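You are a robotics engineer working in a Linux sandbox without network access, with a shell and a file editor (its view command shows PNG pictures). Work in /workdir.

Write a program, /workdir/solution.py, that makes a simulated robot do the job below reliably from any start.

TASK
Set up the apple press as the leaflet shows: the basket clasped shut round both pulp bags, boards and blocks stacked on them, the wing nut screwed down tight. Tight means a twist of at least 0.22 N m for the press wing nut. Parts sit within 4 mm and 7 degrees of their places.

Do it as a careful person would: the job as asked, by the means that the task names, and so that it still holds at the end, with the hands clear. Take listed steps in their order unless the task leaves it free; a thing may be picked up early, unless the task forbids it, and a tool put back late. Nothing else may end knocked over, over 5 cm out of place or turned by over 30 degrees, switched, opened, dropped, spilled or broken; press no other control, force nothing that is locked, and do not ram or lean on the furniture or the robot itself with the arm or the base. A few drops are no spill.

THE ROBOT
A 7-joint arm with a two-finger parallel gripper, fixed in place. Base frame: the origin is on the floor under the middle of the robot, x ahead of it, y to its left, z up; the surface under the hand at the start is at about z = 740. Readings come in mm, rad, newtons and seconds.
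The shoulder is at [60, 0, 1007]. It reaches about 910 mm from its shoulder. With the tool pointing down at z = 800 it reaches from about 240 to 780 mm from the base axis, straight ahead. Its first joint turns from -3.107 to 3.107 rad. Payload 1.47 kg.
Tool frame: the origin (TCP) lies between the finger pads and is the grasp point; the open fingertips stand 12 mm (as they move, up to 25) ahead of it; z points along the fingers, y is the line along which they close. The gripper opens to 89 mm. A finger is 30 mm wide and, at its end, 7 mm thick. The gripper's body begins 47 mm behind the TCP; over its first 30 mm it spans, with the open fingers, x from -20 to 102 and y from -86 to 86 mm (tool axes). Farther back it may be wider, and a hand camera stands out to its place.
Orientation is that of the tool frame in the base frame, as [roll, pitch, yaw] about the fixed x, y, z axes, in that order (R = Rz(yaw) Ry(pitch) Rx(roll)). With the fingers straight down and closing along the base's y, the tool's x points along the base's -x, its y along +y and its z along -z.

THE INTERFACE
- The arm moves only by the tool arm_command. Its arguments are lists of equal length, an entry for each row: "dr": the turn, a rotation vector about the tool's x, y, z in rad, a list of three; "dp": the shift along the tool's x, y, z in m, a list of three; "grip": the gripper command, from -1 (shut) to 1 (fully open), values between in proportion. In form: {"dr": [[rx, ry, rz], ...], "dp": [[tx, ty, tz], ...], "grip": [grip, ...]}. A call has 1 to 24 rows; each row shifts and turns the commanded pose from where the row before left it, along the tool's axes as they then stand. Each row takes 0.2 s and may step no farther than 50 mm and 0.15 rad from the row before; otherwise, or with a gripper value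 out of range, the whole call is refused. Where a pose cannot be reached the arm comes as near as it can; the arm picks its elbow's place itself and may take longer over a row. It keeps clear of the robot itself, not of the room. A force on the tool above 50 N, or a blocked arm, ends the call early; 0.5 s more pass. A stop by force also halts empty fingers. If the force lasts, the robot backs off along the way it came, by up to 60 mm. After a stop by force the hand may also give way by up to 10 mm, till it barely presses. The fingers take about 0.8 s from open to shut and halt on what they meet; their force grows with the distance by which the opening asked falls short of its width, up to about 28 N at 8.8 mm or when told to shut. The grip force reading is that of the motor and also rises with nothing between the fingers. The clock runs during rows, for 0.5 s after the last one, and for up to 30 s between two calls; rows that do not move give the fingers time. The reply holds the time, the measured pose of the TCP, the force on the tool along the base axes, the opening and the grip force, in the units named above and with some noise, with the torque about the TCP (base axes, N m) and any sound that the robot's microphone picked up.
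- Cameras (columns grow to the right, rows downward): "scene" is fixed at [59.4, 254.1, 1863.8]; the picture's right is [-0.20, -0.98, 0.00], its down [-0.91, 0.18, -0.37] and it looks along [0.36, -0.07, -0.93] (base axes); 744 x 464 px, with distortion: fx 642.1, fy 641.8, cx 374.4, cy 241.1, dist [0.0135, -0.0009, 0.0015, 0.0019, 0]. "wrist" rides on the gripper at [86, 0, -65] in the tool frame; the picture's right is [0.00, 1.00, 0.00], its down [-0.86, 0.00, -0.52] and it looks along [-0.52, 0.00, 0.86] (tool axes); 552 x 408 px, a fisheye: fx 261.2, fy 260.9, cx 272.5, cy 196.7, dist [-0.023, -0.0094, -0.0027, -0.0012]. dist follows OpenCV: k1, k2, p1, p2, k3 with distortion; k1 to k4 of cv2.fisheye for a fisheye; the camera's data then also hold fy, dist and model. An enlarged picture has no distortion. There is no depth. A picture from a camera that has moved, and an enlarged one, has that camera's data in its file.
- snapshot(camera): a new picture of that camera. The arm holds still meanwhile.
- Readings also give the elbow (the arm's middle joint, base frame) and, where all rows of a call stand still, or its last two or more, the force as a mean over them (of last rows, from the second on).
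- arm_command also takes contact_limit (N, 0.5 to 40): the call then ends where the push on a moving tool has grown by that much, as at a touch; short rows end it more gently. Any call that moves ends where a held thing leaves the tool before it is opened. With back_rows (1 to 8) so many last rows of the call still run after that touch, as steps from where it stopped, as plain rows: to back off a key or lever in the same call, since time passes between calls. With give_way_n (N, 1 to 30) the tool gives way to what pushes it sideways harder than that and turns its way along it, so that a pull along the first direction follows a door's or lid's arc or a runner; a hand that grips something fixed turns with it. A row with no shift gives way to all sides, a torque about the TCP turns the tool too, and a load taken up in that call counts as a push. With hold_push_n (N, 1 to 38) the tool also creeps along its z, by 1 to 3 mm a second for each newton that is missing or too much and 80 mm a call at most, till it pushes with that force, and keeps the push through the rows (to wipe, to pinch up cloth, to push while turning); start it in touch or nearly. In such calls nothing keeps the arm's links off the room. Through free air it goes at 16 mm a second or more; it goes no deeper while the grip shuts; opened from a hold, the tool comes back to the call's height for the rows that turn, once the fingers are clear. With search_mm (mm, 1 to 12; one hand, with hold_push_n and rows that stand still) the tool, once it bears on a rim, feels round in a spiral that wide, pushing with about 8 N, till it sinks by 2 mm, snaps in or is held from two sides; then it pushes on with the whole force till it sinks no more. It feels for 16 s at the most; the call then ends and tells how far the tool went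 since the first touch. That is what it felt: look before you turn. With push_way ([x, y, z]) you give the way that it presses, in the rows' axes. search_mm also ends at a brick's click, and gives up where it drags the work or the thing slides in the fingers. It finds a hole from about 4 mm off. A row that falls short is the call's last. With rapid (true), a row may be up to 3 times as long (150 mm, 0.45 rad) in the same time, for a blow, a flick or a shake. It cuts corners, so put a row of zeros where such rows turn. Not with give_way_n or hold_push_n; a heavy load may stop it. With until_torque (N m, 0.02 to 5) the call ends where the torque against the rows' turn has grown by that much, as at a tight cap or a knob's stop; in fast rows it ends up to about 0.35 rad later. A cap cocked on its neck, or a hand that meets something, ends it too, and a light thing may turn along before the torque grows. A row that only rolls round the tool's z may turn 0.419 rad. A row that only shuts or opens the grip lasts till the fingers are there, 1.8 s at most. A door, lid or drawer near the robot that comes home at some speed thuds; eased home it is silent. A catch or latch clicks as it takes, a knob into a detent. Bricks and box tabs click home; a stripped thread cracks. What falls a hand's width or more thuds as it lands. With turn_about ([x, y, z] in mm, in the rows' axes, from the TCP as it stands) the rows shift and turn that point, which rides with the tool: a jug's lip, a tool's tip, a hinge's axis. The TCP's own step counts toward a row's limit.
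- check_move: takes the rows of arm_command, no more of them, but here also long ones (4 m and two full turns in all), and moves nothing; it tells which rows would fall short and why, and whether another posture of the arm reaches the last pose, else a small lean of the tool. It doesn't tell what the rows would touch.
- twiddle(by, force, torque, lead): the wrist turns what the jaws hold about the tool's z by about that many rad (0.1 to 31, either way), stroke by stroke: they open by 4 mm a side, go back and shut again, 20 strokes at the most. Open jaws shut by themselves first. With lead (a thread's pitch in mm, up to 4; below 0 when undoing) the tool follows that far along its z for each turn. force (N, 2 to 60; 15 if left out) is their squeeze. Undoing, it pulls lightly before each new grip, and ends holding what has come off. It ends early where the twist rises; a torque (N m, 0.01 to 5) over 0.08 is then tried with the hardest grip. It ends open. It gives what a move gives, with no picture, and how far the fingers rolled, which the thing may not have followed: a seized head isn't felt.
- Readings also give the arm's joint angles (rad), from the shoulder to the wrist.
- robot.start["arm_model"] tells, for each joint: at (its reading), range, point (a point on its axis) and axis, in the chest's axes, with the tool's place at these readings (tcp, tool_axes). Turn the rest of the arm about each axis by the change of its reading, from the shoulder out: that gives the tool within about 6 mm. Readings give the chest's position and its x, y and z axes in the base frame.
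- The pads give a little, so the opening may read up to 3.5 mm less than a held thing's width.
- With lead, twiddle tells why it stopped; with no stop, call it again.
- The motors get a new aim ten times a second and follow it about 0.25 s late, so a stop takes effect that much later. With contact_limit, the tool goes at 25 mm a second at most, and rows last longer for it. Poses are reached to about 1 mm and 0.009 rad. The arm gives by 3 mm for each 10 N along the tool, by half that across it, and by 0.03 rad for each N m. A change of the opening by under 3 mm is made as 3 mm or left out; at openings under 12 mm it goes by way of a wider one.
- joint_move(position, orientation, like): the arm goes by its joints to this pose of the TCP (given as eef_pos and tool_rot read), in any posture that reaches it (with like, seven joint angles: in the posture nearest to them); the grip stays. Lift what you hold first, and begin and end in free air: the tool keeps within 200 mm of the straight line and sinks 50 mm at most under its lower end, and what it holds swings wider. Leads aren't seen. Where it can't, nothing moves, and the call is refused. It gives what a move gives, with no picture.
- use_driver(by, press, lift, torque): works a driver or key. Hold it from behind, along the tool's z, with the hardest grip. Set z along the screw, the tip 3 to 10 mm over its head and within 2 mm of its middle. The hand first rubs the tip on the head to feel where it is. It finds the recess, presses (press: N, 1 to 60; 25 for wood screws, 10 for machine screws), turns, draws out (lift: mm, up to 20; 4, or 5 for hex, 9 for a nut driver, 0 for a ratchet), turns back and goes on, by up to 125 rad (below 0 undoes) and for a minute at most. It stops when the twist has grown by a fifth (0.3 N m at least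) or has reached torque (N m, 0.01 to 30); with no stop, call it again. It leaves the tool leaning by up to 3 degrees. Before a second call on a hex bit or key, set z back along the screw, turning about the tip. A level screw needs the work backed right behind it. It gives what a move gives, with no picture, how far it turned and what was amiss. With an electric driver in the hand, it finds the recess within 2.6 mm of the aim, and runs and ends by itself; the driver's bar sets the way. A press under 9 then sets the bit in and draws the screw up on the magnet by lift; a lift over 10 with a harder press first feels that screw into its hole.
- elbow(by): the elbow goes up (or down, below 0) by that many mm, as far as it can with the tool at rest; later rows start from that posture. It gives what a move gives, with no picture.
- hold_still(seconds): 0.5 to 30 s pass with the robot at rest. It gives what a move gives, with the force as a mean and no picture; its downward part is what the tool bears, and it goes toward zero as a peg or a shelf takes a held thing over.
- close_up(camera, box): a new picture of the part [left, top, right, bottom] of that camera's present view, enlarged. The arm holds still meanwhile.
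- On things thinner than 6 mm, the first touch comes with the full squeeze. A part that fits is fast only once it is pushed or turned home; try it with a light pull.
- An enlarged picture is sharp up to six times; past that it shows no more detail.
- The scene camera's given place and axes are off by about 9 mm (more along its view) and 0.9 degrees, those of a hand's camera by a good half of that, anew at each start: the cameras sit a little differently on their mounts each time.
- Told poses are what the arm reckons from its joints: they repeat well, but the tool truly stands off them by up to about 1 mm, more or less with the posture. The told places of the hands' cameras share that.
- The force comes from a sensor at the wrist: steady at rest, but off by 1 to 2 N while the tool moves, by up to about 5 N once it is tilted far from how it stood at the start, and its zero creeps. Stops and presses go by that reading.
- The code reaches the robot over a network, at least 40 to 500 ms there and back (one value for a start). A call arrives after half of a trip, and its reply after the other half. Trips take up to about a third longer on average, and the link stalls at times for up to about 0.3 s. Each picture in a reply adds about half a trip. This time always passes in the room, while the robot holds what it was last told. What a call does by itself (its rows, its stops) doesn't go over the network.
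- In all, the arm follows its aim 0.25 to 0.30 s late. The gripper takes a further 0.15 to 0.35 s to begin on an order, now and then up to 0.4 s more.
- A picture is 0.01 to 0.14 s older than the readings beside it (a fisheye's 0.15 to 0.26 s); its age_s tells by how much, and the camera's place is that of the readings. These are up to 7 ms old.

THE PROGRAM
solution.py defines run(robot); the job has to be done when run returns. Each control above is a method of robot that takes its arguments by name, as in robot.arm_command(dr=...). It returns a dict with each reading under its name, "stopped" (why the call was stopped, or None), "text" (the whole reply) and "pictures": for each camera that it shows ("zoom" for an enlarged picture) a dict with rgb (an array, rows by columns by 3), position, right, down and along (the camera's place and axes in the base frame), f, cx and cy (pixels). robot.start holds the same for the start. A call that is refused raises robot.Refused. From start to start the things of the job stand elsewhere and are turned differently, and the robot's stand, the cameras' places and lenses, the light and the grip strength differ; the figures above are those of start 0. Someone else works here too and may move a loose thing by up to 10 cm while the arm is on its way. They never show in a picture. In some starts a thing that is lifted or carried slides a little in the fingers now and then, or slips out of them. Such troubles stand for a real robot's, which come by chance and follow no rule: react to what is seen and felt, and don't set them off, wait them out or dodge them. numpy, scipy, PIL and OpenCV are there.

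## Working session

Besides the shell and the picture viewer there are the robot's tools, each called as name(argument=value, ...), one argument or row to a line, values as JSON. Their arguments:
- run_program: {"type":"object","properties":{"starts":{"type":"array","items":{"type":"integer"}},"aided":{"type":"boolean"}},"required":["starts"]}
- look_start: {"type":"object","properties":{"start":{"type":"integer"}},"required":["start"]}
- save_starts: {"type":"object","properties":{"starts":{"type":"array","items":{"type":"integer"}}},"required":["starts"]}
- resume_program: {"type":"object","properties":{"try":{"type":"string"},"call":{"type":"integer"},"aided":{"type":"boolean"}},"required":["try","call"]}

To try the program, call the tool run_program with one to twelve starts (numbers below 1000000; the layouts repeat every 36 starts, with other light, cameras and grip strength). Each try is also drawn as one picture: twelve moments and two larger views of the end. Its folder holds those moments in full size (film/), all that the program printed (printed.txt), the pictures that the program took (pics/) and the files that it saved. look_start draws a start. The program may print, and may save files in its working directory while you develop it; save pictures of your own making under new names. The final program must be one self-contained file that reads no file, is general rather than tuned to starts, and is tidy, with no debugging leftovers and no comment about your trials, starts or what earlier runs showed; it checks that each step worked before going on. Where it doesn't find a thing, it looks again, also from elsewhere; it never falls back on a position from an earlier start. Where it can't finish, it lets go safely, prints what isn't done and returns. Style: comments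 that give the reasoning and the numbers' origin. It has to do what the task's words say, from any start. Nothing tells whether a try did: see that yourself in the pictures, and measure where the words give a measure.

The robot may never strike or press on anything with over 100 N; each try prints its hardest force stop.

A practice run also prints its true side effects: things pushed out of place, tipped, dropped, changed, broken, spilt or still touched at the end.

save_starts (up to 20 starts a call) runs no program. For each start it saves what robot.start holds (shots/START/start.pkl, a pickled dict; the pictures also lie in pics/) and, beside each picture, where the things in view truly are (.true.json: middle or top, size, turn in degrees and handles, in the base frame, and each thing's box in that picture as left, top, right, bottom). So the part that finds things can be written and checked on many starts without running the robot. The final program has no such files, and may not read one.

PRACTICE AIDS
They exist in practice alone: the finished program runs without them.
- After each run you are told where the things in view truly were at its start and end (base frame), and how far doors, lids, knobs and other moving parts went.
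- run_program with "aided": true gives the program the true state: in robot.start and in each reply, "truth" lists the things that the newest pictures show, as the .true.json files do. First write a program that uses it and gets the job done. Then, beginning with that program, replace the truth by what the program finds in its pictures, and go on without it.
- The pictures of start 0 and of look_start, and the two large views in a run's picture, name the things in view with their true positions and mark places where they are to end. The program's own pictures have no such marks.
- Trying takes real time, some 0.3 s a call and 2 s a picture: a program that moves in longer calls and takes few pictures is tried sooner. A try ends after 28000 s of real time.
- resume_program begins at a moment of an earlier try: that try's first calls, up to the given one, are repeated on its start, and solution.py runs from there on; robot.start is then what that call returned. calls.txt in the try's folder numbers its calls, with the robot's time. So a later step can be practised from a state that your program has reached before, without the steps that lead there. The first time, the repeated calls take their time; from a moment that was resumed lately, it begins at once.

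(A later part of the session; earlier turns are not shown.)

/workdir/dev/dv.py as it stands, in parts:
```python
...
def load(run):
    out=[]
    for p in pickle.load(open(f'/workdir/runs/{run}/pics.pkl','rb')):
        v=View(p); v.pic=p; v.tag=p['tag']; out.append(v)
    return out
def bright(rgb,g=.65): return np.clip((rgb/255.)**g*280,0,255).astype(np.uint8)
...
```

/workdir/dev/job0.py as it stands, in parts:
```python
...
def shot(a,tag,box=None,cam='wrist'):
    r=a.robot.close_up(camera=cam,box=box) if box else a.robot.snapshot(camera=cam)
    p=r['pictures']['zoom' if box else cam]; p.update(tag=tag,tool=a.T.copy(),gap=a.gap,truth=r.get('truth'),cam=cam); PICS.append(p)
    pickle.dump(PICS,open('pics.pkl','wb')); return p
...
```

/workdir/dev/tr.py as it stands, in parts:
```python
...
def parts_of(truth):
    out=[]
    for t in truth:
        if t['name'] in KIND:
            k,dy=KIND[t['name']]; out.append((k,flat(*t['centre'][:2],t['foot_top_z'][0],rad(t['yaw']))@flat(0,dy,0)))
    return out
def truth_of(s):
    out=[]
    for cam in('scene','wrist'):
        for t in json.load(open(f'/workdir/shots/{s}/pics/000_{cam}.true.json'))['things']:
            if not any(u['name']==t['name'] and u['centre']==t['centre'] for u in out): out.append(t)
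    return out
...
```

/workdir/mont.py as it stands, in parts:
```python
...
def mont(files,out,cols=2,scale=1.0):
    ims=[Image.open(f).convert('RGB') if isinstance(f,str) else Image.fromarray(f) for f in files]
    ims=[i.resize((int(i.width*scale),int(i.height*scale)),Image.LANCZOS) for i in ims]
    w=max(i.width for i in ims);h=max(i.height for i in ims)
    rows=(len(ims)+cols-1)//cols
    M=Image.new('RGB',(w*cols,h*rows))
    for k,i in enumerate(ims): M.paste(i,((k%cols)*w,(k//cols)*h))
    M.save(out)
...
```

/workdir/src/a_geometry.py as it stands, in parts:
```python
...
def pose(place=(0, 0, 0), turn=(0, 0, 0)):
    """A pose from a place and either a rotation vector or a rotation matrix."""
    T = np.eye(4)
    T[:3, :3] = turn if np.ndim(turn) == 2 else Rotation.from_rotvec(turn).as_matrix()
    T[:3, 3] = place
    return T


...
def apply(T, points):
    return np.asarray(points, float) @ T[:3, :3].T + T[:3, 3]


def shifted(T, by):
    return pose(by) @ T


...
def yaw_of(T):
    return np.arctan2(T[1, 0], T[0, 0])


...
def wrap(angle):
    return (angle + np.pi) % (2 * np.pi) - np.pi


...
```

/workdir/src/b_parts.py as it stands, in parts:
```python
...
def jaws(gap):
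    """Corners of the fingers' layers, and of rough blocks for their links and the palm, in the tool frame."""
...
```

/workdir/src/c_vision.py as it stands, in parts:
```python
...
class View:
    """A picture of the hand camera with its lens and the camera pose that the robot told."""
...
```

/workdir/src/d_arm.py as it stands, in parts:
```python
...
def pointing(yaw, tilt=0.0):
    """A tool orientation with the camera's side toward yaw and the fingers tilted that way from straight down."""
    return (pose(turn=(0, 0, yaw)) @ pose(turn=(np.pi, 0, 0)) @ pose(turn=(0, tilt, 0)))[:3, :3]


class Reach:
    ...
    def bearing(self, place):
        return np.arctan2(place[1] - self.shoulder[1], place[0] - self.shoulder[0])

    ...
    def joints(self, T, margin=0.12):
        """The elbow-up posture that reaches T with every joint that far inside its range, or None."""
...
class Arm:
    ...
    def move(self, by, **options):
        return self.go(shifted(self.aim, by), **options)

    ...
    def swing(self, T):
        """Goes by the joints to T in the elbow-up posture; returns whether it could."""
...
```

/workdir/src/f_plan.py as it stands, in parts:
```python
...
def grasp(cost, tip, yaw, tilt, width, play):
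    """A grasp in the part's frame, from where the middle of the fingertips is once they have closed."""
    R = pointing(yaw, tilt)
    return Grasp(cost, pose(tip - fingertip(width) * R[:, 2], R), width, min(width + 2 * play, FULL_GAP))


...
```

```bash
cd /workdir; cat src/e_find.py src/f_plan.py
```

```text
from d_arm import *  # build: drop


# ---------------------------------------------------------------- finding things

WOOD, IRON, BLACK, STEEL, BARE = range(5)
MATERIAL = dict(pan=IRON, basket=WOOD, bag=WOOD, holder=WOOD, board=WOOD, nut=IRON, plate=BLACK, block=WOOD, clasp=STEEL)
CELL = 2.5


class Thing:
    def __init__(self, kind, T):
        self.kind, self.shape, self.T = kind, SHAPE[kind], T

    @property
    def middle(self):
        return apply(self.T, self.shape.middle)

    @property
    def bulk(self):
        return PAN_BULK if self.kind == "pan" else self.shape, self.T


def ramp(value, none, full):
    return np.clip((value - none) / (full - none), 0, 1)


def table_colour(view, table, like=None):
    """The usual tones of the table round the spot under a camera: of all that shows there, or all like that."""
    around = np.mgrid[-240:241:10, -240:241:10].reshape(2, -1).T + view.T[:2, 3]
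    pixels = view.pixels(apply(inv(view.T), level(around[norm(around, axis=1) > 330], table)))
    column, row = pixels[view.holds(pixels)].astype(int).T
    tones = view.tones[row, column]
    if like is not None:
        tones = tones[norm(tones[:, 1:] - like[1:], axis=1) < 0.15]
    return np.median(tones, axis=0) if len(tones) > 100 else like


def materials(view, bare):
    """Per pixel, how far it looks like each material, judged against the bare table's tones."""
    light, red, blue = np.moveaxis(view.tones - bare, 2, 0)
    # In these units bags are 0.4 warmer than the table and wood 0.5 to 1; red paint is 0.8 redder or
    # more and the boards 0.5; the plate is 0.8 darker and, unlike a shadow, 0.35 cooler.
    warm, iron = red - blue, ramp(red, 0.55, 0.8)
    cool = ramp(warm, -0.08, -0.22)
    return np.dstack([ramp(warm, 0.12, 0.3) * (1 - iron), iron, ramp(light, -0.3, -0.55) * cool,
                      np.maximum(cool, ramp(light, 0.2, 0.35) * (warm < 0.15)) * (light > -0.4),
                      ramp(np.abs(warm + 0.04), 0.3, 0.2)]).astype(np.float32)


def slices(shape, rest):
    """(height, mask) for cuts through a resting shape, near its top and foot if it is tall, round its middle."""
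    corners, middle = apply(rest, shape.corners), apply(rest, shape.middle)
    half = int(norm((corners - middle)[:, :2], axis=1).max() / CELL) + 5
    grid = np.mgrid[-half:half + 1, -half:half + 1].reshape(2, -1).T * CELL + middle[:2]
    heights = np.arange(corners[:, 2].min() + 1, corners[:, 2].max(), 2.0)
    masks = np.zeros((len(heights), len(grid)), np.float32)
    for mask, height in zip(masks, heights):
        points = apply(inv(rest), level(grid, height))
        for faces in shape.faces:
            mask[(points @ faces[:, :3].T + faces[:, 3]).max(1) < 0] = 1
    broad = np.flatnonzero(masks.sum(1) > 0.6 * masks.sum(1).max())
    ends = (broad[0], broad[-1]) if broad[-1] - broad[0] > 12 else (broad[-1],)
    return [(heights[k], masks[k].reshape(2 * half + 1, -1)) for k in ends]


class Chart:
    """What several views agree to lie over each cell of a patch of the table, at any height."""

    def __init__(self, views, table, bare, low, high):
        self.views, self.table, self.low = views, table, np.array(low, float)
        self.size = tuple(((np.array(high) - low) / CELL).astype(int))
        self.grid = np.indices(self.size).reshape(2, -1).T * CELL + self.low
        self.maps = [materials(view, table_colour(view, table, bare)) for view in views]
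        self.layers, self.region = {}, np.ones(self.size, bool)

    def keep_to_table(self):
        """Limits the search to the largest bare area, with the gaps that things on it leave filled in."""
        bare = cv2.morphologyEx((self.layer(0)[..., BARE] > 0.6).astype(np.uint8), cv2.MORPH_OPEN, np.ones((7, 7)))
        _, labels, stats, _ = cv2.connectedComponentsWithStats(bare)
        top = np.pad(labels == 1 + stats[1:, cv2.CC_STAT_AREA].argmax(), 50)
        # A closing by 110 mm spans the pan.
        grown = cv2.distanceTransform((~top).astype(np.uint8), cv2.DIST_L2, 5) < 110 / CELL
        self.region = (cv2.distanceTransform(grown.astype(np.uint8), cv2.DIST_L2, 5) > 105 / CELL)[50:-50, 50:-50]

    def layer(self, height):
        """The materials at that height over the table; steep, near views count most, since they see tops."""
        height = 5 * round(height / 5)
        if height not in self.layers:
            total, weights = 0, 1e-3
            for view, seen in zip(self.views, self.maps):
                points = level(self.grid, self.table + height)
                pixels = view.pixels(apply(inv(view.T), points))
                steep = (view.T[2, 3] - points[:, 2]) / norm(points - view.T[:3, 3], axis=1)
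                weight = (view.holds(pixels) * steep ** 6).reshape(*self.size, 1).astype(np.float32)
                column, row = np.rint(pixels).astype(int).clip(0, np.array(seen.shape[1::-1]) - 1).T
                total = total + weight * seen[row, column].reshape(*self.size, -1)
                weights = weights + weight
            self.layers[height] = total / weights
        return self.layers[height]

    def candidates(self, kind, rest, count):
        """The best poses for a kind of thing: its material inside its outline, and not round it."""
        shape = PAN_BULK if kind == "pan" else SHAPE[kind]
        cuts, yaws = slices(shape, rest), range(0, 360, 8)
        scores = np.zeros((len(yaws), *self.size), np.float32)
        for height, inside in cuts:
            ring = cv2.dilate(inside, cv2.getStructuringElement(cv2.MORPH_ELLIPSE, (7, 7))) - inside
            pattern = (inside / inside.sum() - 0.8 * ring / ring.sum()) / len(cuts)
            layer = self.layer(height)[..., MATERIAL[kind]].copy()
            for score, yaw in zip(scores, yaws):
                turned = cv2.warpAffine(pattern, cv2.getRotationMatrix2D((len(pattern) // 2,) * 2, yaw, 1), pattern.shape)
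                score += cv2.filter2D(layer, -1, turned, borderType=cv2.BORDER_CONSTANT)
        best, found = scores.max(0), []
        peaks = np.argwhere((best == cv2.dilate(best, np.ones((9, 9)))) & (best > 0.25) & self.region)
        for i, j in sorted(peaks.tolist(), key=lambda peak: -best[peak[0], peak[1]])[:count]:
            turned = flat(0, 0, self.table, rad(yaws[scores[:, i, j].argmax()])) @ rest
            place = self.low + CELL * np.array([i, j]) - apply(turned, shape.middle)[:2]
            found.append(shifted(turned, (*place, 0)))
        return found

    def contrast(self, thing, views, known):
        """The share of a thing's silhouette that shows its material, less the share of a rim round it."""
        sums = np.zeros((2, 2))
        for view in views:
            inside = view.silhouette(thing.bulk[0].solids, inv(view.T) @ thing.T)
            width = 2 * int(np.ceil(6 * view.f / norm(thing.middle - view.T[:3, 3]))) + 1
            rim = cv2.dilate(inside, np.ones((width, width))) - cv2.dilate(inside, np.ones((3, 3)))
            seen = self.maps[self.views.index(view)][..., MATERIAL[thing.kind]]
            for other in known:
                if norm(other.middle - thing.middle) < 250:
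                    rim[view.silhouette(other.bulk[0].solids, inv(view.T) @ other.T) > 0] = 0
            for total, mask in zip(sums, (inside, rim)):
                values = seen[mask > view.covered]
                total += values.sum(), len(values)
        return (sums[:, 0] / (sums[:, 1] + 1)) @ (1, -1)


def nudged(T, pivot, shift, turn):
    """T turned about a pivot and shifted, both in the frame that T is given in."""
    return pose(pivot + shift, turn) @ shifted(T, -pivot)


def settle(views, shape, T, others=(), slide=4.0, twist=5.0):
    """Fits a thing that rests on a level support, within about slide mm and twist degrees: (pose, Fit)."""
    pivot = apply(T, shape.middle)

    def moved(x):
        return nudged(T, pivot, (x[0], x[1], 0), (0, 0, rad(x[2])))

    terms = [(view, shape, lambda x, view=view: inv(view.T) @ moved(x), [(other, inv(view.T) @ U) for other, U in others])
             for view in views]
    fit = Fit(terms, [slide, slide, twist], 2.5 * max(slide, rad(twist) * shape.radius / 2))
    return moved(fit.x), fit


def steepest(views, place, count):
    """The views that show a place most nearly from above."""
    showing = [view for view in views if view.holds(view.pixels(apply(inv(view.T), [place])))[0]]
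    return sorted(showing, key=lambda view: norm(view.T[:2, 3] - place[:2]))[:count]


def pick_out(chart, wanted, known):
    """Things whose colour and edges both match and that lie clear of the known ones and of each other.

    wanted holds (kind, how many, the poses in which it may rest) triples.
    """
    rated, bulks = [], [thing.bulk for thing in known]
    for kind, count, rests in wanted:
        for T in [T for rest in rests for T in chart.candidates(kind, rest, 2 * count + 6)]:
            thing = Thing(kind, T)
            views = steepest(chart.views, thing.middle, 3)
            if views and clearance(thing.shape, T, bulks) > -8 and chart.contrast(thing, views, known) > 0.25:
                thing.T, fit = settle(views, thing.shape, T, bulks)
                contrast = chart.contrast(thing, views, known)
                rated.append((contrast + 0.7 * fit.support, contrast, fit.support, thing))
    found, left = [], {kind: count for kind, count, _ in wanted}
    for rating, contrast, support, thing in sorted(rated, key=lambda entry: -entry[0]):
        if clearance(thing.shape, thing.T, [other.bulk for other in known + found]) > -3:
            LOG("  found" if left[thing.kind] and rating > 0.85 else "  passed", thing.kind, thing.middle, f"{np.degrees(yaw_of(thing.T)):.0f} lean {np.degrees(lean_of(thing.T)):.0f} {contrast:.2f} + {support:.2f} = {rating:.2f}") if rating > 0.65 else 0  # build: drop
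            if left[thing.kind] and rating > 0.85:
                left[thing.kind] -= 1
                found.append(thing)
    return found


def line_maps(view, blur):
    """For eight directions, how much more the edges near each pixel run that way than any other."""
    dx, dy = (cv2.Sobel(view.tones, cv2.CV_32F, *order) / 8 for order in ((1, 0), (0, 1)))
    doubled = cv2.GaussianBlur(np.dstack([(dx * dx - dy * dy).sum(2), 2 * (dx * dy).sum(2)]), (0, 0), 1.5)
    size = norm(doubled, axis=2)
    # Saturating low lets the faint rim of a foot plate count as much as print.
    strength = size / (size + 0.01 ** 2) * view.holds(np.indices(size.shape)[::-1].reshape(2, -1).T, 8).reshape(size.shape)
    angle = np.arctan2(doubled[..., 1], doubled[..., 0])
    maps = np.array([strength * np.maximum(0, -np.cos(angle - k * np.pi / 4)) ** 4 for k in range(8)], np.float32)
    return np.array([cv2.GaussianBlur(one, (0, 0), blur) for one in maps - maps.mean(0)])


def line_scores(views, maps, points, along, places, table):
    """For each (x, y, yaw) of a shape, how well its edge points run along edges of the pictures."""
    cos, sin = np.cos(places[:, 2:]), np.sin(places[:, 2:])
    ends = [np.dstack([p[:, 0] * cos - p[:, 1] * sin + places[:, :1], p[:, 0] * sin + p[:, 1] * cos + places[:, 1:2],
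                       p[:, 2] + table + 0 * cos]).reshape(-1, 3) for p in (points, points + along)]
    total = 0
    for view, lines in zip(views, maps):
        first, second = (view.pixels(apply(inv(view.T), end)) for end in ends)
        direction = np.rint(np.arctan2(*(second - first).T[::-1]) * 8 / np.pi).astype(int) % 8
        column, row = first.astype(int).clip(0, np.array(lines.shape[:0:-1]) - 1).T
        total = total + lines[direction, row, column] * view.holds(first)
    return total.reshape(len(places), -1).mean(1)


def find_stands(chart, views):
    """The two leaflet stands, which have the table's colour and so are found by their long edges alone."""
    shape, chance = SHAPE["stand"], np.random.default_rng(0)
    some = chance.choice(len(shape.points), 60, replace=False, p=shape.weight / shape.weight.sum())
    spots = chart.grid.reshape(*chart.size, 2)[::10, ::10][chart.region[::10, ::10]]
    spots = spots[(norm(spots, axis=1) > 550) & (norm(spots, axis=1) < 1100)]
    places = np.array([(*spot, yaw) for spot in spots for yaw in rad(np.arange(0, 360, 10))])
    for blur, spread in ((6, 0), (4, 12), (2.5, 6), (1.5, 3)):
        if spread:
            places = np.repeat(places, 20, axis=0)
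            places += chance.normal(size=places.shape) * spread * np.array([1, 1, 0.005])
        maps = [line_maps(view, blur) for view in views]
        scores = np.concatenate([line_scores(views, maps, shape.points[some], shape.along[some], batch, chart.table)
                                 for batch in np.array_split(places, len(places) // 2000 + 1)])
        order = np.argsort(-scores)
        # One survivor per neighbourhood keeps a strong stand from crowding out the other.
        cells = np.round(places[order] / (30, 30, 0.2))
        places = places[order[np.sort(np.unique(cells, axis=0, return_index=True)[1])[:400 if blur > 3 else 40]]]
    rated = [settle(views, shape, flat(x, y, chart.table, yaw), slide=4, twist=1.5) for x, y, yaw in places[:16]]
    found = []
    for T, fit in sorted(rated, key=lambda entry: -entry[1].support * np.sqrt(entry[1].count)):
        if len(found) < 2 and all(norm(Thing("stand", T).middle - other.middle) > 330 for other in found):
            LOG("  stand", T[:3, 3], f"{np.degrees(yaw_of(T)):.0f} {fit.support:.2f} {fit.count:.0f}")  # build: drop
            found.append(Thing("stand", T))
    return found
from d_arm import *  # build: drop


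# ---------------------------------------------------------------- grasps and ways

CARRY = 285.0  # above the table: over the spindle (215) and the leaflet stands (265)

Grasp = collections.namedtuple("Grasp", "cost T width opening")
Plan = collections.namedtuple("Plan", "cost grasp goal drop way")


def grasp(cost, tip, yaw, tilt, width, play):
    """A grasp in the part's frame, from where the middle of the fingertips is once they have closed."""
    R = pointing(yaw, tilt)
    return Grasp(cost, pose(tip - fingertip(width) * R[:, 2], R), width, min(width + 2 * play, FULL_GAP))


def pad_below(x, z, tilt, top):
    """The x of a 1 mm grid of pad points that lie under top, for a fingertip at x, z tilted toward +x."""
    across, up = np.meshgrid(np.arange(-14.5, 15), np.arange(1.5, 38))
    low = z + across * np.sin(tilt) + up * np.cos(tilt) < top
    return (x + across * np.cos(tilt) - up * np.sin(tilt))[low]


@functools.cache
def grasps(kind):
    """The ways to hold a part, best first. All close level, and tilt only within the fingers' plane."""
    top, found = HEIGHT[kind], []
    tilts = rad([0, 8, -8, 15, -15, 22, -22, 30, -30, 38, -38, 45, -45, 52, -52])
    for side, tilt in itertools.product((1, -1), tilts):
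        # A hand that leans back from its camera sees the work from above, which is better.
        yaw, cost = (1 - side) * np.pi / 2, tilt ** 2 * (2 if tilt > 0 else 6)
        lowest = 15 * abs(np.sin(tilt))
        if kind == "basket":
            for off in rad([0, 21, -21, 42, -42]):
                tip = (-58 * np.sin(off), 58 * np.cos(off), top - 20)
                found.append(grasp(cost + 2 * off ** 2, tip, yaw + off, tilt, 8.5, 9))
        elif kind in ("bag", "board"):
            # The inner finger has to pass beside the spindle, so the grip is off the middle.
            r, depths, enough = (52, (14, 19), 380) if kind == "bag" else (53.2, (6, 8, 10), 210)
            for x, depth in itertools.product((-34, -29, -25, -21, 21, 25, 29, 34), depths):
                touch = pad_below(x, top - depth, side * tilt, top)
                if top - depth - lowest > 1.5:
                    near = np.abs(touch).min()
                    width = np.sqrt(r ** 2 - near ** 2) - 8
                    weak = (near / 14) ** 2 + 6 * max(0, 1 - (np.abs(touch) < 48).sum() / enough)
                    found.append(grasp(cost + weak, (x, 8 + width / 2, top - depth), yaw, tilt, width, 7))
        elif kind == "block":
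            for x in (-30, -26, 26, 30):
                found.append(grasp(cost + (x / 40) ** 2, (x, 0, max(12, lowest + 2)), yaw, tilt, 24, 7))
        elif kind == "clasp" and abs(tilt) < rad(25):
            found.append(grasp(4 * cost, (0, 0, top - 10), yaw + np.pi / 2, tilt, 5, 6))
        elif kind == "plate" and abs(tilt) < rad(25) and side > 0:
            found += [grasp(4 * cost, (0, 0, 6.5 + lowest), rad(a), tilt, 27.6, 7) for a in range(0, 360, 30)]
        elif kind == "nut" and abs(tilt) < rad(35):
            found.append(grasp(4 * cost, (0, 0, max(7, lowest + 2)), yaw, tilt, 31, 7))
    return sorted(found, key=lambda g: g.cost)


def drop_for(g, goal, fixed, most):
    """How far above its goal a part has to be let go for the opening hand to keep 2 mm clear, or None."""
    def clear(drop):
        T = shifted(goal @ g.T, drop * UP)
        return all(clearance(hand(round(gap)), T, fixed, 2) >= 2 for gap in (g.width, g.width + LET_GO))

    if not clear(most):
        return None
    low, high = 0.0, most
    while high - low > 1:
        low, high = (low, (low + high) / 2) if clear((low + high) / 2) else ((low + high) / 2, high)
    return high


LET_GO = 7.0  # mm by which the jaws open to let go


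class Planner:
    """Chooses how to take a part so that the arm reaches, and the hand clears, both ends of its way."""

    def __init__(self, reach, table):
        self.reach, self.table = reach, table

    def aloft(self, T, hang):
        """The pose over T, drawn in as far as the arm needs, in which something hanging from it clears all."""
        high = shifted(T, (self.table + CARRY + hang - T[2, 3]) * UP)
        bearing = self.reach.bearing(T[:3, 3])
        while self.reach.slack(high) < 40:
            high = shifted(high, -10 * np.array([np.cos(bearing), np.sin(bearing), 0]))
        return high

    def way_out(self, T, g, shape, others):
        """Poses from a grasp up to carrying height: straight up as far as possible, then inward."""
        held = inv(g.T)
        high = self.aloft(T, T[2, 3] - (T @ held)[2, 3])
        for share in (1, 0.8, 0.65, 0.5, 0.35):
            corner = shifted(T, share * (high[2, 3] - T[2, 3]) * UP)
            if self.reach.joints(corner) is None or self.reach.joints(high) is None:
                continue
            rise = [between(T, corner, s) for s in (0.15, 0.3, 0.5, 0.75)]
            inward = [between(corner, high, s) for s in np.linspace(0, 1, 6)]
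            if (all(clearance(hand(round(g.opening)), U, others, 5) >= 2 for U in rise)
                    and all(min(clearance(hand(round(FULL_GAP)), U, others), clearance(shape, U @ held, others)) >= 10
                            for U in inward)):
                return [corner, high]
        return None

    def plan(self, kind, T, goals, others, fixed, max_drop):
        """The best Plan to bring a part from T to one of the goals, or None.

        others are the (shape, pose) pairs about the part, fixed those about the goals.
        """
        best = None
        for g in grasps(kind):
            if best and g.cost >= best.cost:
                break
            take = T @ g.T
            joints = self.reach.joints(take)
            if joints is None:
                continue
            room = min(clearance(hand(round(gap)), take, others, 10) for gap in (g.opening, g.width))
            if room < 2:
                continue
            cost = g.cost + 8 / room - 0.8 + self._strain(take, joints)
            for goal in goals:
                if best and cost >= best.cost:
                    break
                joints = self.reach.joints(goal @ g.T)
                drop = None if joints is None else drop_for(g, goal, fixed, max_drop)
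                if drop is None:
                    continue
                total = cost + 0.08 * drop + self._strain(goal @ g.T, joints)
                if best is None or total < best.cost:
                    way = self.way_out(take, g, SHAPE[kind], others)
                    if way and self.way_out(shifted(goal @ g.T, drop * UP), g, SHAPE[kind], fixed):
                        best = Plan(total, g, goal, drop, way)
        return best

    def _strain(self, T, joints):
        """A cost for a stretched arm or a wrist near the end of its turn."""
        return max(0, 40 - self.reach.slack(T)) / 15 + max(0, abs(joints[6]) - 2.4) * 2
```

```bash
cd /workdir; cat dev/dv.py dev/tr.py dev/job0.py dev/t4.py dev/lg.sh; cat solution.py | head -60; ls runs | tr '\n' ' '
```

```text
import sys; sys.path[:0]=['/workdir/src','/workdir/dev','/workdir']
import pickle, numpy as np, cv2, time
np.set_printoptions(suppress=True,linewidth=200,precision=2)
from c_vision import *
from mont import mont
def load(run):
    out=[]
    for p in pickle.load(open(f'/workdir/runs/{run}/pics.pkl','rb')):
        v=View(p); v.pic=p; v.tag=p['tag']; out.append(v)
    return out
def bright(rgb,g=.65): return np.clip((rgb/255.)**g*280,0,255).astype(np.uint8)
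def draw(view,shape,T,screens=(),up=1,img=None,col=None):
    if img is None: img=cv2.resize(bright(view.rgb),None,fx=up,fy=up,interpolation=cv2.INTER_CUBIC)
    e=Edges(view,shape,T,screens,1.5)
    if len(e.points):
        ok=(e.strength*np.exp(-0.5*(e.offset/np.maximum(.5*e.scale,1)[:,None])**2)).max(1)>.3
        for (u,v),o in zip((e.pixels+.5)*up-.5,ok):
            cv2.circle(img,(int(round(u*4)),int(round(v*4))),3,col or ((0,255,0) if o else (0,120,255)),-1,cv2.LINE_AA,2)
    return img
def shapefit(terms,build,par,free,widths=(1.5,1,.7,.5,.4)):
    """terms: (view, shapename, posefn(par), extra) ; build(name,par,extra)->Shape ; free: names. shape params start with 's'"""
    from scipy.spatial import cKDTree
    par=dict(par)
    for width in widths:
        cache={}; Js=[];rs=[];ws=[]
        for v,name,pf,extra in terms:
            key=(name,extra)
            if key not in cache:
                m=build(name,par,extra); D={}
                for k in free:
                    if k.startswith('s'+name+'_'):
                        m2=build(name,{**par,k:par[k]+.01},extra)
                        F=lambda m:np.c_[m.points,10*np.abs(m.along),10*m.owner]
                        j=cKDTree(F(m2)).query(F(m))[1]; d=m2.points[j]-m.points; d-=(d*m2.along[j]).sum(1)[:,None]*m2.along[j]; d[norm(d,axis=1)>.06]=0; D[k]=d
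                cache[key]=m,D,cKDTree(m.points)
            m,D,tree=cache[key]; T=pf(par); e=Edges(v,m,T,(),3*width)
            if not len(e.points): continue
            i=tree.query(e.points)[1]; off,q=e.nearest(width); J=np.zeros((len(off),len(free)))
            for c,k in enumerate(free):
                if k in D: J[:,c]=((v.pixels(apply(T,e.points+D[k][i]))-e.pixels)*e.across).sum(1)*100
                elif k[0]!='s':
                    T2=pf({**par,k:par[k]+.01})
                    if not np.array_equal(T2,T): J[:,c]=e.shifts(T2)*100
            Js.append(J/e.scale[:,None]); rs.append(off/e.scale); ws.append(e.weight*q)
        J,r,w=map(np.concatenate,(Js,rs,ws)); d=np.zeros(len(free))
        for it in range(6):
            rr=r-J@d; W=w/(1+(rr/width)**2)**2; d=np.linalg.solve(J.T@(J*W[:,None])+.5*np.eye(len(d)),J.T@(W*r))
        for c,k in enumerate(free): par[k]+=d[c]
    print('median miss',np.median(np.abs(rr[w>.3])).round(3))
    return par
def pr(par,pre): print({k.split('_')[-1]:round(float(v),2) for k,v in par.items() if k.startswith(pre)})
def survey_of(s):
    par=pickle.load(open('/workdir/tmp/par.pkl','rb')); x=np.array([par[f'c{s}_{i}'] for i in range(6)])+[0,0,1.4,0,0,0]
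    V=load(f'008_start{s}')
    for v in V: v.T=v.told@pose(x[:3],x[3:]*.005)
    return V,pickle.load(open(f'/workdir/runs/008_start{s}/truth.pkl','rb'))
import sys; sys.path[:0]=['/workdir/src','/workdir/dev','/workdir']
from f_plan import *
import json,pickle
KIND={'press pan':('pan',9),'basket half':('basket',-31),'steel clasp':('clasp',0),'apple pulp bag':('bag',-30),'half-moon board':('board',-30.5),'press block':('block',0),'thrust plate':('plate',0),'press wing nut':('nut',0)}
def parts_of(truth):
    out=[]
    for t in truth:
        if t['name'] in KIND:
            k,dy=KIND[t['name']]; out.append((k,flat(*t['centre'][:2],t['foot_top_z'][0],rad(t['yaw']))@flat(0,dy,0)))
    return out
def truth_of(s):
    out=[]
    for cam in('scene','wrist'):
        for t in json.load(open(f'/workdir/shots/{s}/pics/000_{cam}.true.json'))['things']:
            if not any(u['name']==t['name'] and u['centre']==t['centre'] for u in out): out.append(t)
    return out
def holder_of(parts):
    c=[T for k,T in parts if k=='clasp']
    if len(c)<2: return []
    m=(c[0][:3,3]+c[1][:3,3])/2; return [(SHAPE['holder'],flat(m[0],m[1],740,yaw_of(c[0])))]
def slots(kind):
    pi=np.pi
    return dict(basket=[[flat(0,0,42,a)] for a in(0,pi)],bag=[[flat(0,0,42,a)] for a in(0,pi)],board=[[flat(0,0,130,a)] for a in(0,pi)],
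      clasp=[[flat(x,0,99,a) for a in(0,pi)] for x in(72,-72)],
      block=[[flat(x,0,144,a) for a in(pi/2,-pi/2)] for x in(21,-21)],block2=[[flat(0,y,164,a) for a in(0,pi)] for y in(21,-21)],
      plate=[[flat(0,0,184,rad(a)) for a in range(0,360,45)]],nut=[[flat(0,0,215,rad(a)) for a in range(0,360,45)]])[kind]
from tr import *
PICS=[]
def shot(a,tag,box=None,cam='wrist'):
    r=a.robot.close_up(camera=cam,box=box) if box else a.robot.snapshot(camera=cam)
    p=r['pictures']['zoom' if box else cam]; p.update(tag=tag,tool=a.T.copy(),gap=a.gap,truth=r.get('truth'),cam=cam); PICS.append(p)
    pickle.dump(PICS,open('pics.pkl','wb')); return p
def run(robot,steps=('basket','clasp','bag','board','block','block2','plate','nut')):
    a=Arm(robot); P=Planner(a.reach,740); parts=parts_of(robot.start['truth']); pan=[T for k,T in parts if k=='pan'][0]
    loose=[(k,T) for k,T in parts if k!='pan']; fixed=[(SHAPE['pan'],pan)]; extra=holder_of(parts)+[(PAN_BULK,pan)]
    for step in steps:
        kind=step.rstrip('2'); free=slots(step)
        while free:
            i=[i for i,(k,T) in enumerate(loose) if k==kind][0]; T=loose[i][1]
            others=[(SHAPE[k2],T2) for j,(k2,T2) in enumerate(loose) if j!=i]+fixed+extra
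            c,j,p=min([(p.cost,j,p) for j,sl in enumerate(free) if (p:=P.plan(kind,T,[pan@g for g in sl],others,fixed,dict(bag=33,board=9).get(kind,0)))],key=lambda o:o[0])
            g=p.grasp; LOG('==',step,p.cost,'drop',p.drop,g.T[:3,3],g.width)
            a.jaws(g.opening); a.swing(p.way[1]); a.go(p.way[0],shifted(T@g.T,60*UP))
            pic=shot(a,kind+' look',[90,0,460,370])
            near=[U for k,U in parts_of(pic['truth']) if k==kind and norm(U[:3,3]-T[:3,3])<105]
            T=min(near,key=lambda U:norm(U[:3,3]-T[:3,3])); take=T@g.T
            a.go(shifted(take,25*UP)); a.go(take,contact_limit=8); a.go(take); LOG('grip'); a.jaws(0); a.move(30*UP,step=10); a.go(*p.way)
            put=shifted(p.goal@g.T,p.drop*UP); way=P.way_out(put,g,SHAPE[kind],fixed)
            LOG('carry'); a.swing(way[1]); entry=dict(basket=22,clasp=36,bag=100-p.drop,board=14,block=12,plate=40,nut=8)[kind]
            hover=shifted(put,entry*UP); a.go(way[0],hover); a.go(hover); shot(a,kind+' hover',[110,20,440,350])
            LOG('lower to',put[:3,3]); a.go(shifted(put,(0 if p.drop>1 else -3)*UP),contact_limit=8); a.rest(); shot(a,kind+' down',[110,20,440,350])
            if kind=='nut': return
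            a.jaws(a.gap+LET_GO); a.move(60*UP,step=15); shot(a,kind+' left',[110,20,440,350]); a.go(*way)
            LOG([(t['name'],t['centre'],t['yaw'],t['tilt']) for t in PICS[-1]['truth'] if KIND.get(t['name'],[0])[0]==kind], 'goal',apply(p.goal,SHAPE[kind].middle),np.degrees(yaw_of(p.goal)))
            loose.pop(i); free.pop(j); fixed.append((SHAPE[kind],p.goal))
from dv import *
from e_find import *
import e_find
from tr import parts_of
CAM=pose((86.3,0,-65),Rotation.from_matrix(np.array([[0,1,0],[-0.8558,0,-0.5172],[-0.5172,0,0.8558]]).T).as_matrix())
def prep(s):
    V,tr=survey_of(s)
    for v in V:
        f,p=jaws(v.pic['gap']); v.covered=cv2.dilate(v.silhouette(f+p,inv(CAM@inv(v.told)@v.T)),np.ones((7,7)))
    return V,tr
if __name__=='__main__':
  for s in map(int,sys.argv[1:]):
    V,tr=prep(s); tp=parts_of(tr); out=[]
    if s==1: mont([(bright(v.rgb,.5)*(1-.5*v.covered[...,None]*np.array([1,0,1]))).astype(np.uint8) for v in (V[1],V[9],V[10])],'../tmp/a.png',3)
    e_find.LOG=lambda *a:out.append(a)
    t0=time.time(); v0=View(pickle.load(open(f'../shots/{s}/start.pkl','rb'))['pictures']['wrist']); v0.T=v0.told; v0.covered=V[0].covered; ch=Chart(V[:4],740,table_colour(v0,740),(-150,-600),(1100,1100)); ch.keep_to_table(); st=find_stands(ch,V[:4]); print(s,[(o[1],o[2]) for o in out],round(time.time()-t0)); out.clear(); cv2.imwrite(f'../tmp/r{s}.png',(ch.layer(20)[...,[2,0,1]]*255*(.3+.7*ch.region[...,None])+40*ch.region[...,None])[::-1,::-1])
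    I=[np.eye(4)]; known=pick_out(ch,[('pan',1,I)],st)+st; known+=pick_out(ch,[(k,n,I) for k,n in dict(basket=2,bag=2,holder=1,board=2,nut=1,plate=1,block=4).items()],known)
    txt=[]
    for o in out:
        k=o[1]; e=min([norm(o[2]-apply(T,SHAPE[k].middle)) for k2,T in tp if k2==k] or [0]); r=o[3].split(' ',3)[3].replace(' ','').replace('0.','.')
        ok='found' in o[0]
        if not(ok and e<6 and float(o[3].split()[-1])>1.15): txt.append(f"{'' if ok else '-'}{k} e{e:.0f} {r}")
    print(s,len(known),'; '.join(txt),round(time.time()-t0))
#!/bin/bash
sed -E "s/\{'stopped[^}]*\}//; s/the force on the tool changed by as much as was asked; the commanded pose now lies on the row's line, as far along as the tool got/TOUCH/; s/ +/ /g; s/\[ /[/g; s/ \]/]/g" "$1" | cut -c1-${2:-230}
import sys; sys.path.insert(0,'/workdir/dev')
from tr import *
from job0 import shot
def run(robot):
    a=Arm(robot); parts=parts_of(robot.start['truth']); pan=[T for k,T in parts if k=='pan'][0]; nut=[T for k,T in parts if k=='nut'][0]
    def tell():
        LOG([(t['centre'],t['yaw'],t['tilt']) for t in shot(a,'nut x',[150,60,400,310])['truth'] if t['name'] in('press wing nut','press pan')])
    g=grasp(0,(0,0,7),0,0,31,7)
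    a.jaws(g.opening); a.swing(shifted(nut@g.T,250*UP)); a.go(nut@g.T); a.jaws(0); a.move(60*UP,step=15); a.move(180*UP,step=20)
    on=pan@flat(0,0,215,0)@g.T; on[:3,:3]=pointing(a.reach.bearing(on[:3,3])+2.6)
    a.go(shifted(on,25*UP),step=20); a.go(shifted(on,5*UP)); tell()
    a.move(-16*UP,step=1,contact_limit=4); tell()
    for i in range(4):
        a.rows([pose(turn=(0,0,.15))]*9,hold_push_n=4,until_torque=.2); LOG(a.joints[6])
    tell()
    a.jaws(45); a.move(30*UP); tell(); a.rows([pose(turn=(0,0,-np.pi/8))]*8); a.move(-30*UP); a.jaws(0); a.move(3*UP,step=1,contact_limit=5); tell()
    a.jaws(45); a.move(12*UP); 
    r=robot.twiddle(by=6.28,lead=3); LOG(r['text']); a._read(r); a.aim=a.T; tell()
    a.move(40*UP)
002_start0 004_start0 005_start0 006_start17 007_start2 008_start1 008_start11 008_start13 008_start16 008_start18 008_start3 008_start5 008_start8 009_start0 010_start0 011_start0 
```

View /workdir/start0/pics/000_scene.png

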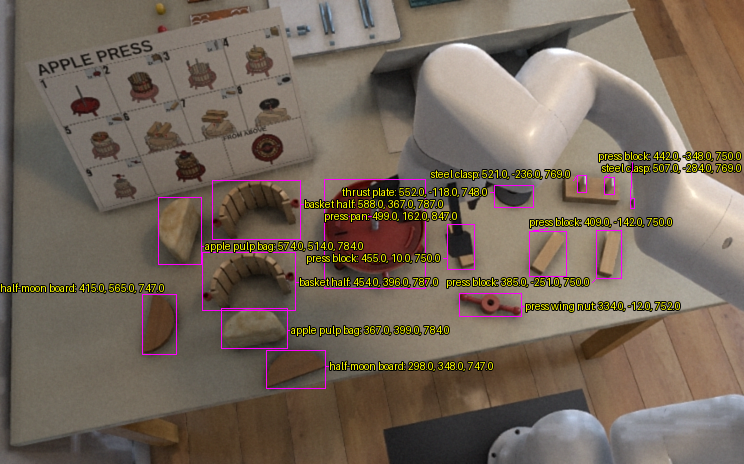

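```bash
cd /workdir/dev; cat ../mont.py; export OMP_NUM_THREADS=1 OPENBLAS_NUM_THREADS=1; cat > q1.py <<'E'
from dv import *
V=load('009_start0')
print([(i,v.tag) for i,v in enumerate(V)])
mont([bright(V[i].rgb) for i in (8,9,10,11,12,16)],'../tmp/a.png',3)
from tr import *
for s in range(24):
    p=[T for k,T in parts_of(truth_of(s)) if k=='pan']
    if p: print(s,p[0][:2,3].round(),np.degrees(wrap(yaw_of(p[0])-np.arctan2(p[0][1,3],p[0][0,3]-60))).round(),end='; ')
E
python q1.py
```

```text
import sys
from PIL import Image
def mont(files,out,cols=2,scale=1.0):
    ims=[Image.open(f).convert('RGB') if isinstance(f,str) else Image.fromarray(f) for f in files]
    ims=[i.resize((int(i.width*scale),int(i.height*scale)),Image.LANCZOS) for i in ims]
    w=max(i.width for i in ims);h=max(i.height for i in ims)
    rows=(len(ims)+cols-1)//cols
    M=Image.new('RGB',(w*cols,h*rows))
    for k,i in enumerate(ims): M.paste(i,((k%cols)*w,(k//cols)*h))
    M.save(out)
if __name__=='__main__':
    mont(sys.argv[4:],sys.argv[1],int(sys.argv[2]),float(sys.argv[3]))
[(0, 'basket look'), (1, 'basket hover'), (2, 'basket down'), (3, 'basket left'), (4, 'basket look'), (5, 'basket hover'), (6, 'basket down'), (7, 'basket left'), (8, 'clasp look'), (9, 'clasp hover'), (10, 'clasp down'), (11, 'clasp left'), (12, 'clasp look'), (13, 'clasp hover'), (14, 'clasp down'), (15, 'clasp left'), (16, 'bag look'), (17, 'bag hover'), (18, 'bag down'), (19, 'bag left'), (20, 'bag look'), (21, 'bag hover'), (22, 'bag down'), (23, 'bag left'), (24, 'board look'), (25, 'board hover'), (26, 'board down'), (27, 'board left'), (28, 'board look'), (29, 'board hover'), (30, 'board down'), (31, 'board left'), (32, 'block look'), (33, 'block hover'), (34, 'block down'), (35, 'block left'), (36, 'block look'),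 (37, 'block hover'), (38, 'block down'), (39, 'block left'), (40, 'block look'), (41, 'block hover'), (42, 'block down'), (43, 'block left'), (44, 'block look'), (45, 'block hover'), (46, 'block down'), (47, 'block left'), (48, 'plate look'), (49, 'plate hover'), (50, 'plate down'), (51, 'plate left'), (52, 'nut look'), (53, 'nut hover'), (54, 'nut down')]
0 [508. 162.] -110.0; 1 [395. 537.] -103.0; 2 [560.   0.] -90.0; 3 [551.  55.] -97.0; 4 [546.   6.] -95.0; 5 [416. 422.] 175.0; 6 [484. 444.] -93.0; 7 [560. -50.] -84.0; 8 [560. 100.] -101.0; 9 [541. 127.] 76.0; 10 [550.  76.] -99.0; 11 [380. 475.] -102.0; 12 [560.  50.] -96.0; 13 [543.  51.] -93.0; 14 [554.   3.] -89.0; 15 [389. 458.] -102.0; 16 [558.  38.] -93.0; 17 [554. -21.] -90.0; 18 [531. 131.] 151.0; 19 [544.  97.] -106.0; 20 [398. 451.] -98.0; 21 [466. 396.] -89.0; 22 [431. 431.] -94.0; 23 [549. -17.] -92.0; 
```

View /workdir/tmp/a.png

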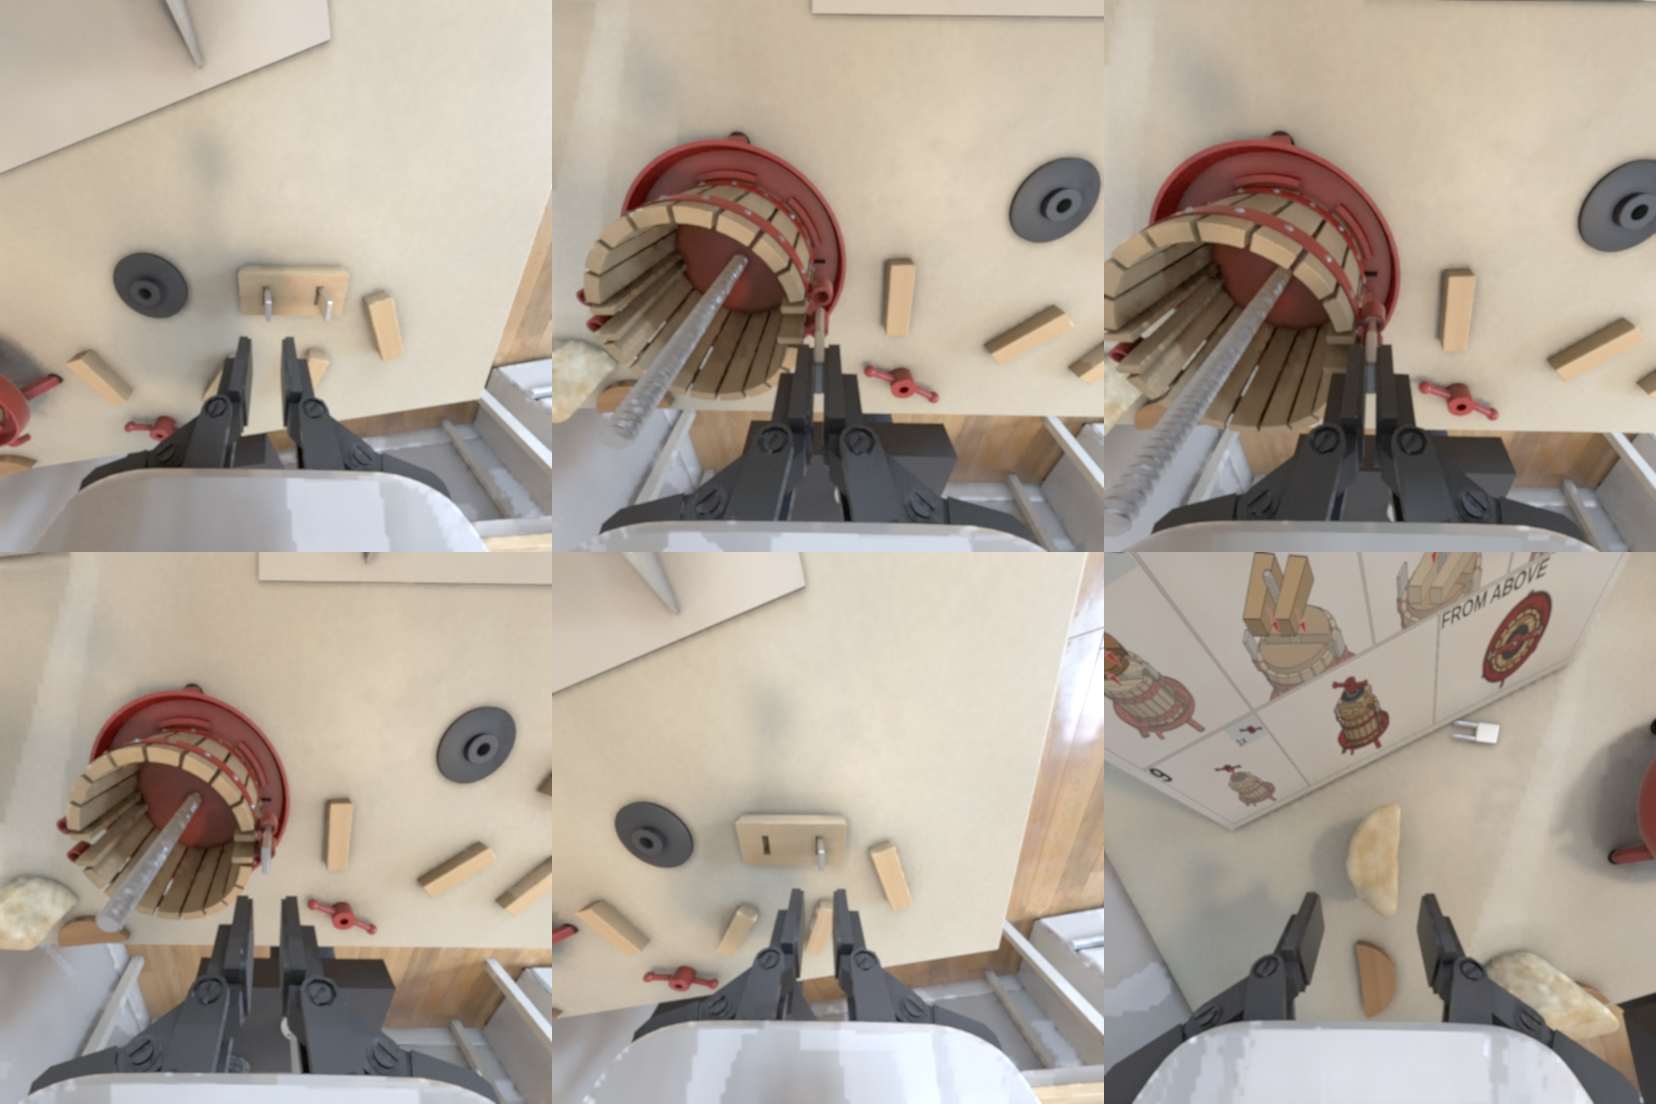

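```bash
cd /workdir; cat > solution.py <<'E'
import sys; sys.path.insert(0,'/workdir/dev')
from tr import *
from job0 import shot
def run(robot):
    a=Arm(robot); parts=parts_of(robot.start['truth']); pickle.dump(robot.start['truth'],open('truth.pkl','wb'))
    mount=inv(a.T)@View(robot.start['pictures']['wrist']).told
    def view(target,yaw,tilt,dist,tag,box):
        R=pointing(yaw,tilt); C=pose((0,0,0),R)@mount
        T=pose(np.array(target)-dist*C[:3,2]-C[:3,3],R)
        if a.reach.joints(T) is None: print('no',tag); return
        a.go(T,rest=2); shot(a,tag,box)
    cl=[T for k,T in parts if k=='clasp']; c=min(cl,key=lambda T:T[1,3]); y=yaw_of(c)
    a.swing(pose(c[:3,3]+(0,0,200),pointing(y)))
    shot(a,'x')
    g=grasp(0,(0,0,42),0,0,20,7); a.jaws(g.opening)
    take=c@g.T
    if a.reach.joints(take) is None: g=grasp(0,(0,0,42),np.pi,0,20,7); take=c@g.T
    a.go(shifted(take,50*UP),rest=2); shot(a,'c0',[225,150,325,250]); a.go(take,step=10); a.jaws(0); shot(a,'c1',[225,170,325,270]); a.move(40*UP,step=5); shot(a,'c2',[225,170,325,270])
    LOG([t for t in shot(a,'c3',[200,150,350,300])['truth'] if 'clasp' in t['name']])
    put=shifted(a.aim,(-50,0,0)); a.go(put,step=10); a.move(-70*UP,step=3,contact_limit=4); shot(a,'c4',[225,170,325,270]); a.jaws(40); a.move(30*UP,step=10); 
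    LOG([t for t in shot(a,'c5',[200,120,350,270])['truth'] if 'clasp' in t['name']])
    a.move(200*UP); a.jaws(88.8)
    b=min([T for k,T in parts if k=='bag'],key=lambda T:norm(T[:2,3])); m=apply(b,(0,30,50)); br=a.reach.bearing(m)
    a.swing(pose(m+(0,0,250),pointing(br)))
    for dy in(-2,-1,0,1,2):
        view(m,br+dy,0,260,'bag',[180,105,365,290])
    view(m,br,.5,260,'bag',[180,105,365,290])
E
```

```text
(no output)
```

run_program(
  starts=[2],
  aided=true,
)

```text
start 2: the program ran to its end; ended at 56 s after 32 calls; force stops 0; side effects: none; picture: runs/012_start2/film.png
truly, at the start (base frame, mm): press pan middle [551.0, 0.0, 847.0], turned -90.0 degrees; basket half middle [485.0, 190.0, 787.0], turned -89.0 degrees; steel clasp middle [585.0, -373.0, 769.0], turned -111.0 degrees; apple pulp bag middle [600.0, 387.0, 784.0], turned -112.0 degrees; half-moon board middle [384.0, 167.0, 747.0], turned 45.0 degrees; basket half middle [606.0, 198.0, 787.0], turned -57.0 degrees; steel clasp middle [567.0, -419.0, 769.0], turned -111.0 degrees; apple pulp bag middle [497.0, 415.0, 784.0], turned 79.0 degrees; half-moon board middle [366.0, 316.0, 747.0], turned -140.0 degrees; press block middle [387.0, 45.0, 750.0], turned 0.0 degrees; press block middle [459.0, -344.0, 750.0], turned -69.0 degrees; press block middle [364.0, -85.0, 750.0], turned 98.0 degrees; press block middle [575.0, -147.0, 750.0], turned -171.0 degrees; thrust plate middle [459.0, -227.0, 748.0], turned -131.0 degrees; press wing nut middle [389.0, -393.0, 752.0], turned -98.0 degrees; leaflet middle [801.0, 267.0, 873.0], turned -89.0 degrees
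truly, at the end (base frame, mm): press pan middle [551.0, 0.0, 847.0], turned -90.0 degrees; basket half middle [485.0, 190.0, 787.0], turned -89.0 degrees; steel clasp middle [585.0, -373.0, 769.0], turned -111.0 degrees; apple pulp bag middle [600.0, 387.0, 784.0], turned -112.0 degrees; half-moon board middle [384.0, 167.0, 747.0], turned 45.0 degrees; basket half middle [606.0, 198.0, 787.0], turned -57.0 degrees; steel clasp middle [511.0, -437.0, 742.0], turned -111.0 degrees; apple pulp bag middle [497.0, 415.0, 784.0], turned 79.0 degrees; half-moon board middle [366.0, 316.0, 747.0], turned -140.0 degrees; press block middle [387.0, 45.0, 750.0], turned 0.0 degrees; press block middle [459.0, -344.0, 750.0], turned -69.0 degrees; press block middle [364.0, -85.0, 750.0], turned 98.0 degrees; press block middle [575.0, -147.0, 750.0], turned -171.0 degrees; thrust plate middle [459.0, -227.0, 748.0], turned -131.0 degrees; press wing nut middle [389.0, -393.0, 752.0], turned -98.0 degrees; leaflet middle [801.0, 267.0, 873.0], turned -89.0 degrees
```

```bash
cd /workdir/dev; export OMP_NUM_THREADS=1 OPENBLAS_NUM_THREADS=1; ./lg.sh ../runs/012_start2/log.txt 420 | sed -n 5,18p; cat > q1.py <<'E'
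from dv import *
V=load('012_start2')
print([(i,v.tag) for i,v in enumerate(V)])
mont([bright(V[i].rgb,.8) for i in (1,3,5,6,8,10,11,12)],'../tmp/a.png',4,.8)
E
python q1.py
```

```text
 11.6 [566.9 -418.3 811.4] F [0.2 0.1 -0.1] T [-1. 2. 0.] gap 33.4 
 13.3 [567. -418.3 811.5] F [0.1 -0. 0.1] T [1. 1. 0.] gap 20.1 
 16.1 [567.1 -419.3 851.2] F [0.3 0.3 -0.3] T [-4. 4. 0.] gap 20.1 
[{'name': 'steel clasp', 'centre': [585.0, -373.0, 769.0], 'size': [5.0, 20.0, 50.0], 'yaw': -111.0, 'tilt': 3, 'foot_top_z': [744.0, 794.0]}, {'name': 'steel clasp', 'centre': [567.0, -420.0, 809.0], 'size': [5.0, 20.0, 50.0], 'yaw': -111.0, 'tilt': 3, 'foot_top_z': [784.0, 834.0]}, {'name': 'clasp holder', 'centre': [577.0, -395.0, 752.0], 'size': [100.0, 44.0, 24.0], 'yaw': -111.0, 'tilt': 0, 'foot_top_z': [740.0,
 18.5 [516.9 -419. 851.1] F [-0.1 0.2 -0.4] T [-3. 0. 0.] gap 20.1 
 22.6 [517.3 -419.2 807.5] F [0.3 0.1 0.4] T [-4. 5. 1.] gap 20.1 stopped in row 17: the force on the tool changed by as much 
 24.6 [517.3 -419.1 807.6] F [0.3 0.2 0.1] T [0. 2. 1.] gap 39.9 
 26.3 [517.2 -418.8 837.9] F [0.1 0.4 0.1] T [-5. 1. 0.] gap 39.9 
[{'name': 'steel clasp', 'centre': [585.0, -373.0, 769.0], 'size': [5.0, 20.0, 50.0], 'yaw': -111.0, 'tilt': 3, 'foot_top_z': [744.0, 794.0]}, {'name': 'steel clasp', 'centre': [511.0, -437.0, 742.0], 'size': [5.0, 20.0, 50.0], 'yaw': -111.0, 'tilt': 90, 'foot_top_z': [740.0, 745.0]}, {'name': 'clasp holder', 'centre': [577.0, -395.0, 752.0], 'size': [100.0, 44.0, 24.0], 'yaw': -111.0, 'tilt': 0, 'foot_top_z': [740.0
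 28.7 [517. -418.3 1038.1] F [0. 0.7 -0.1] T [-10. 1. 0.] gap 39.9 
 30.9 [517. -418.3 1037.7] F [0.2 0.4 -0.1] T [-3. 5. 0.] gap 88.5 
 34.1 [497.4 413.9 1040.3] F [0.3 0. 0.2] T [1. 6. 0.] gap 88.5 
 39.3 [511.8 370.5 948.3] F [0.2 0. -0.] T [-3. 0. 0.] gap 88.5 
 42.4 [542.5 403. 948.2] F [0.2 0.3 0.1] T [-1. 3. 0.] gap 88.5 
[(0, 'x'), (1, 'c0'), (2, 'c1'), (3, 'c2'), (4, 'c3'), (5, 'c4'), (6, 'c5'), (7, 'bag'), (8, 'bag'), (9, 'bag'), (10, 'bag'), (11, 'bag'), (12, 'bag')]
```

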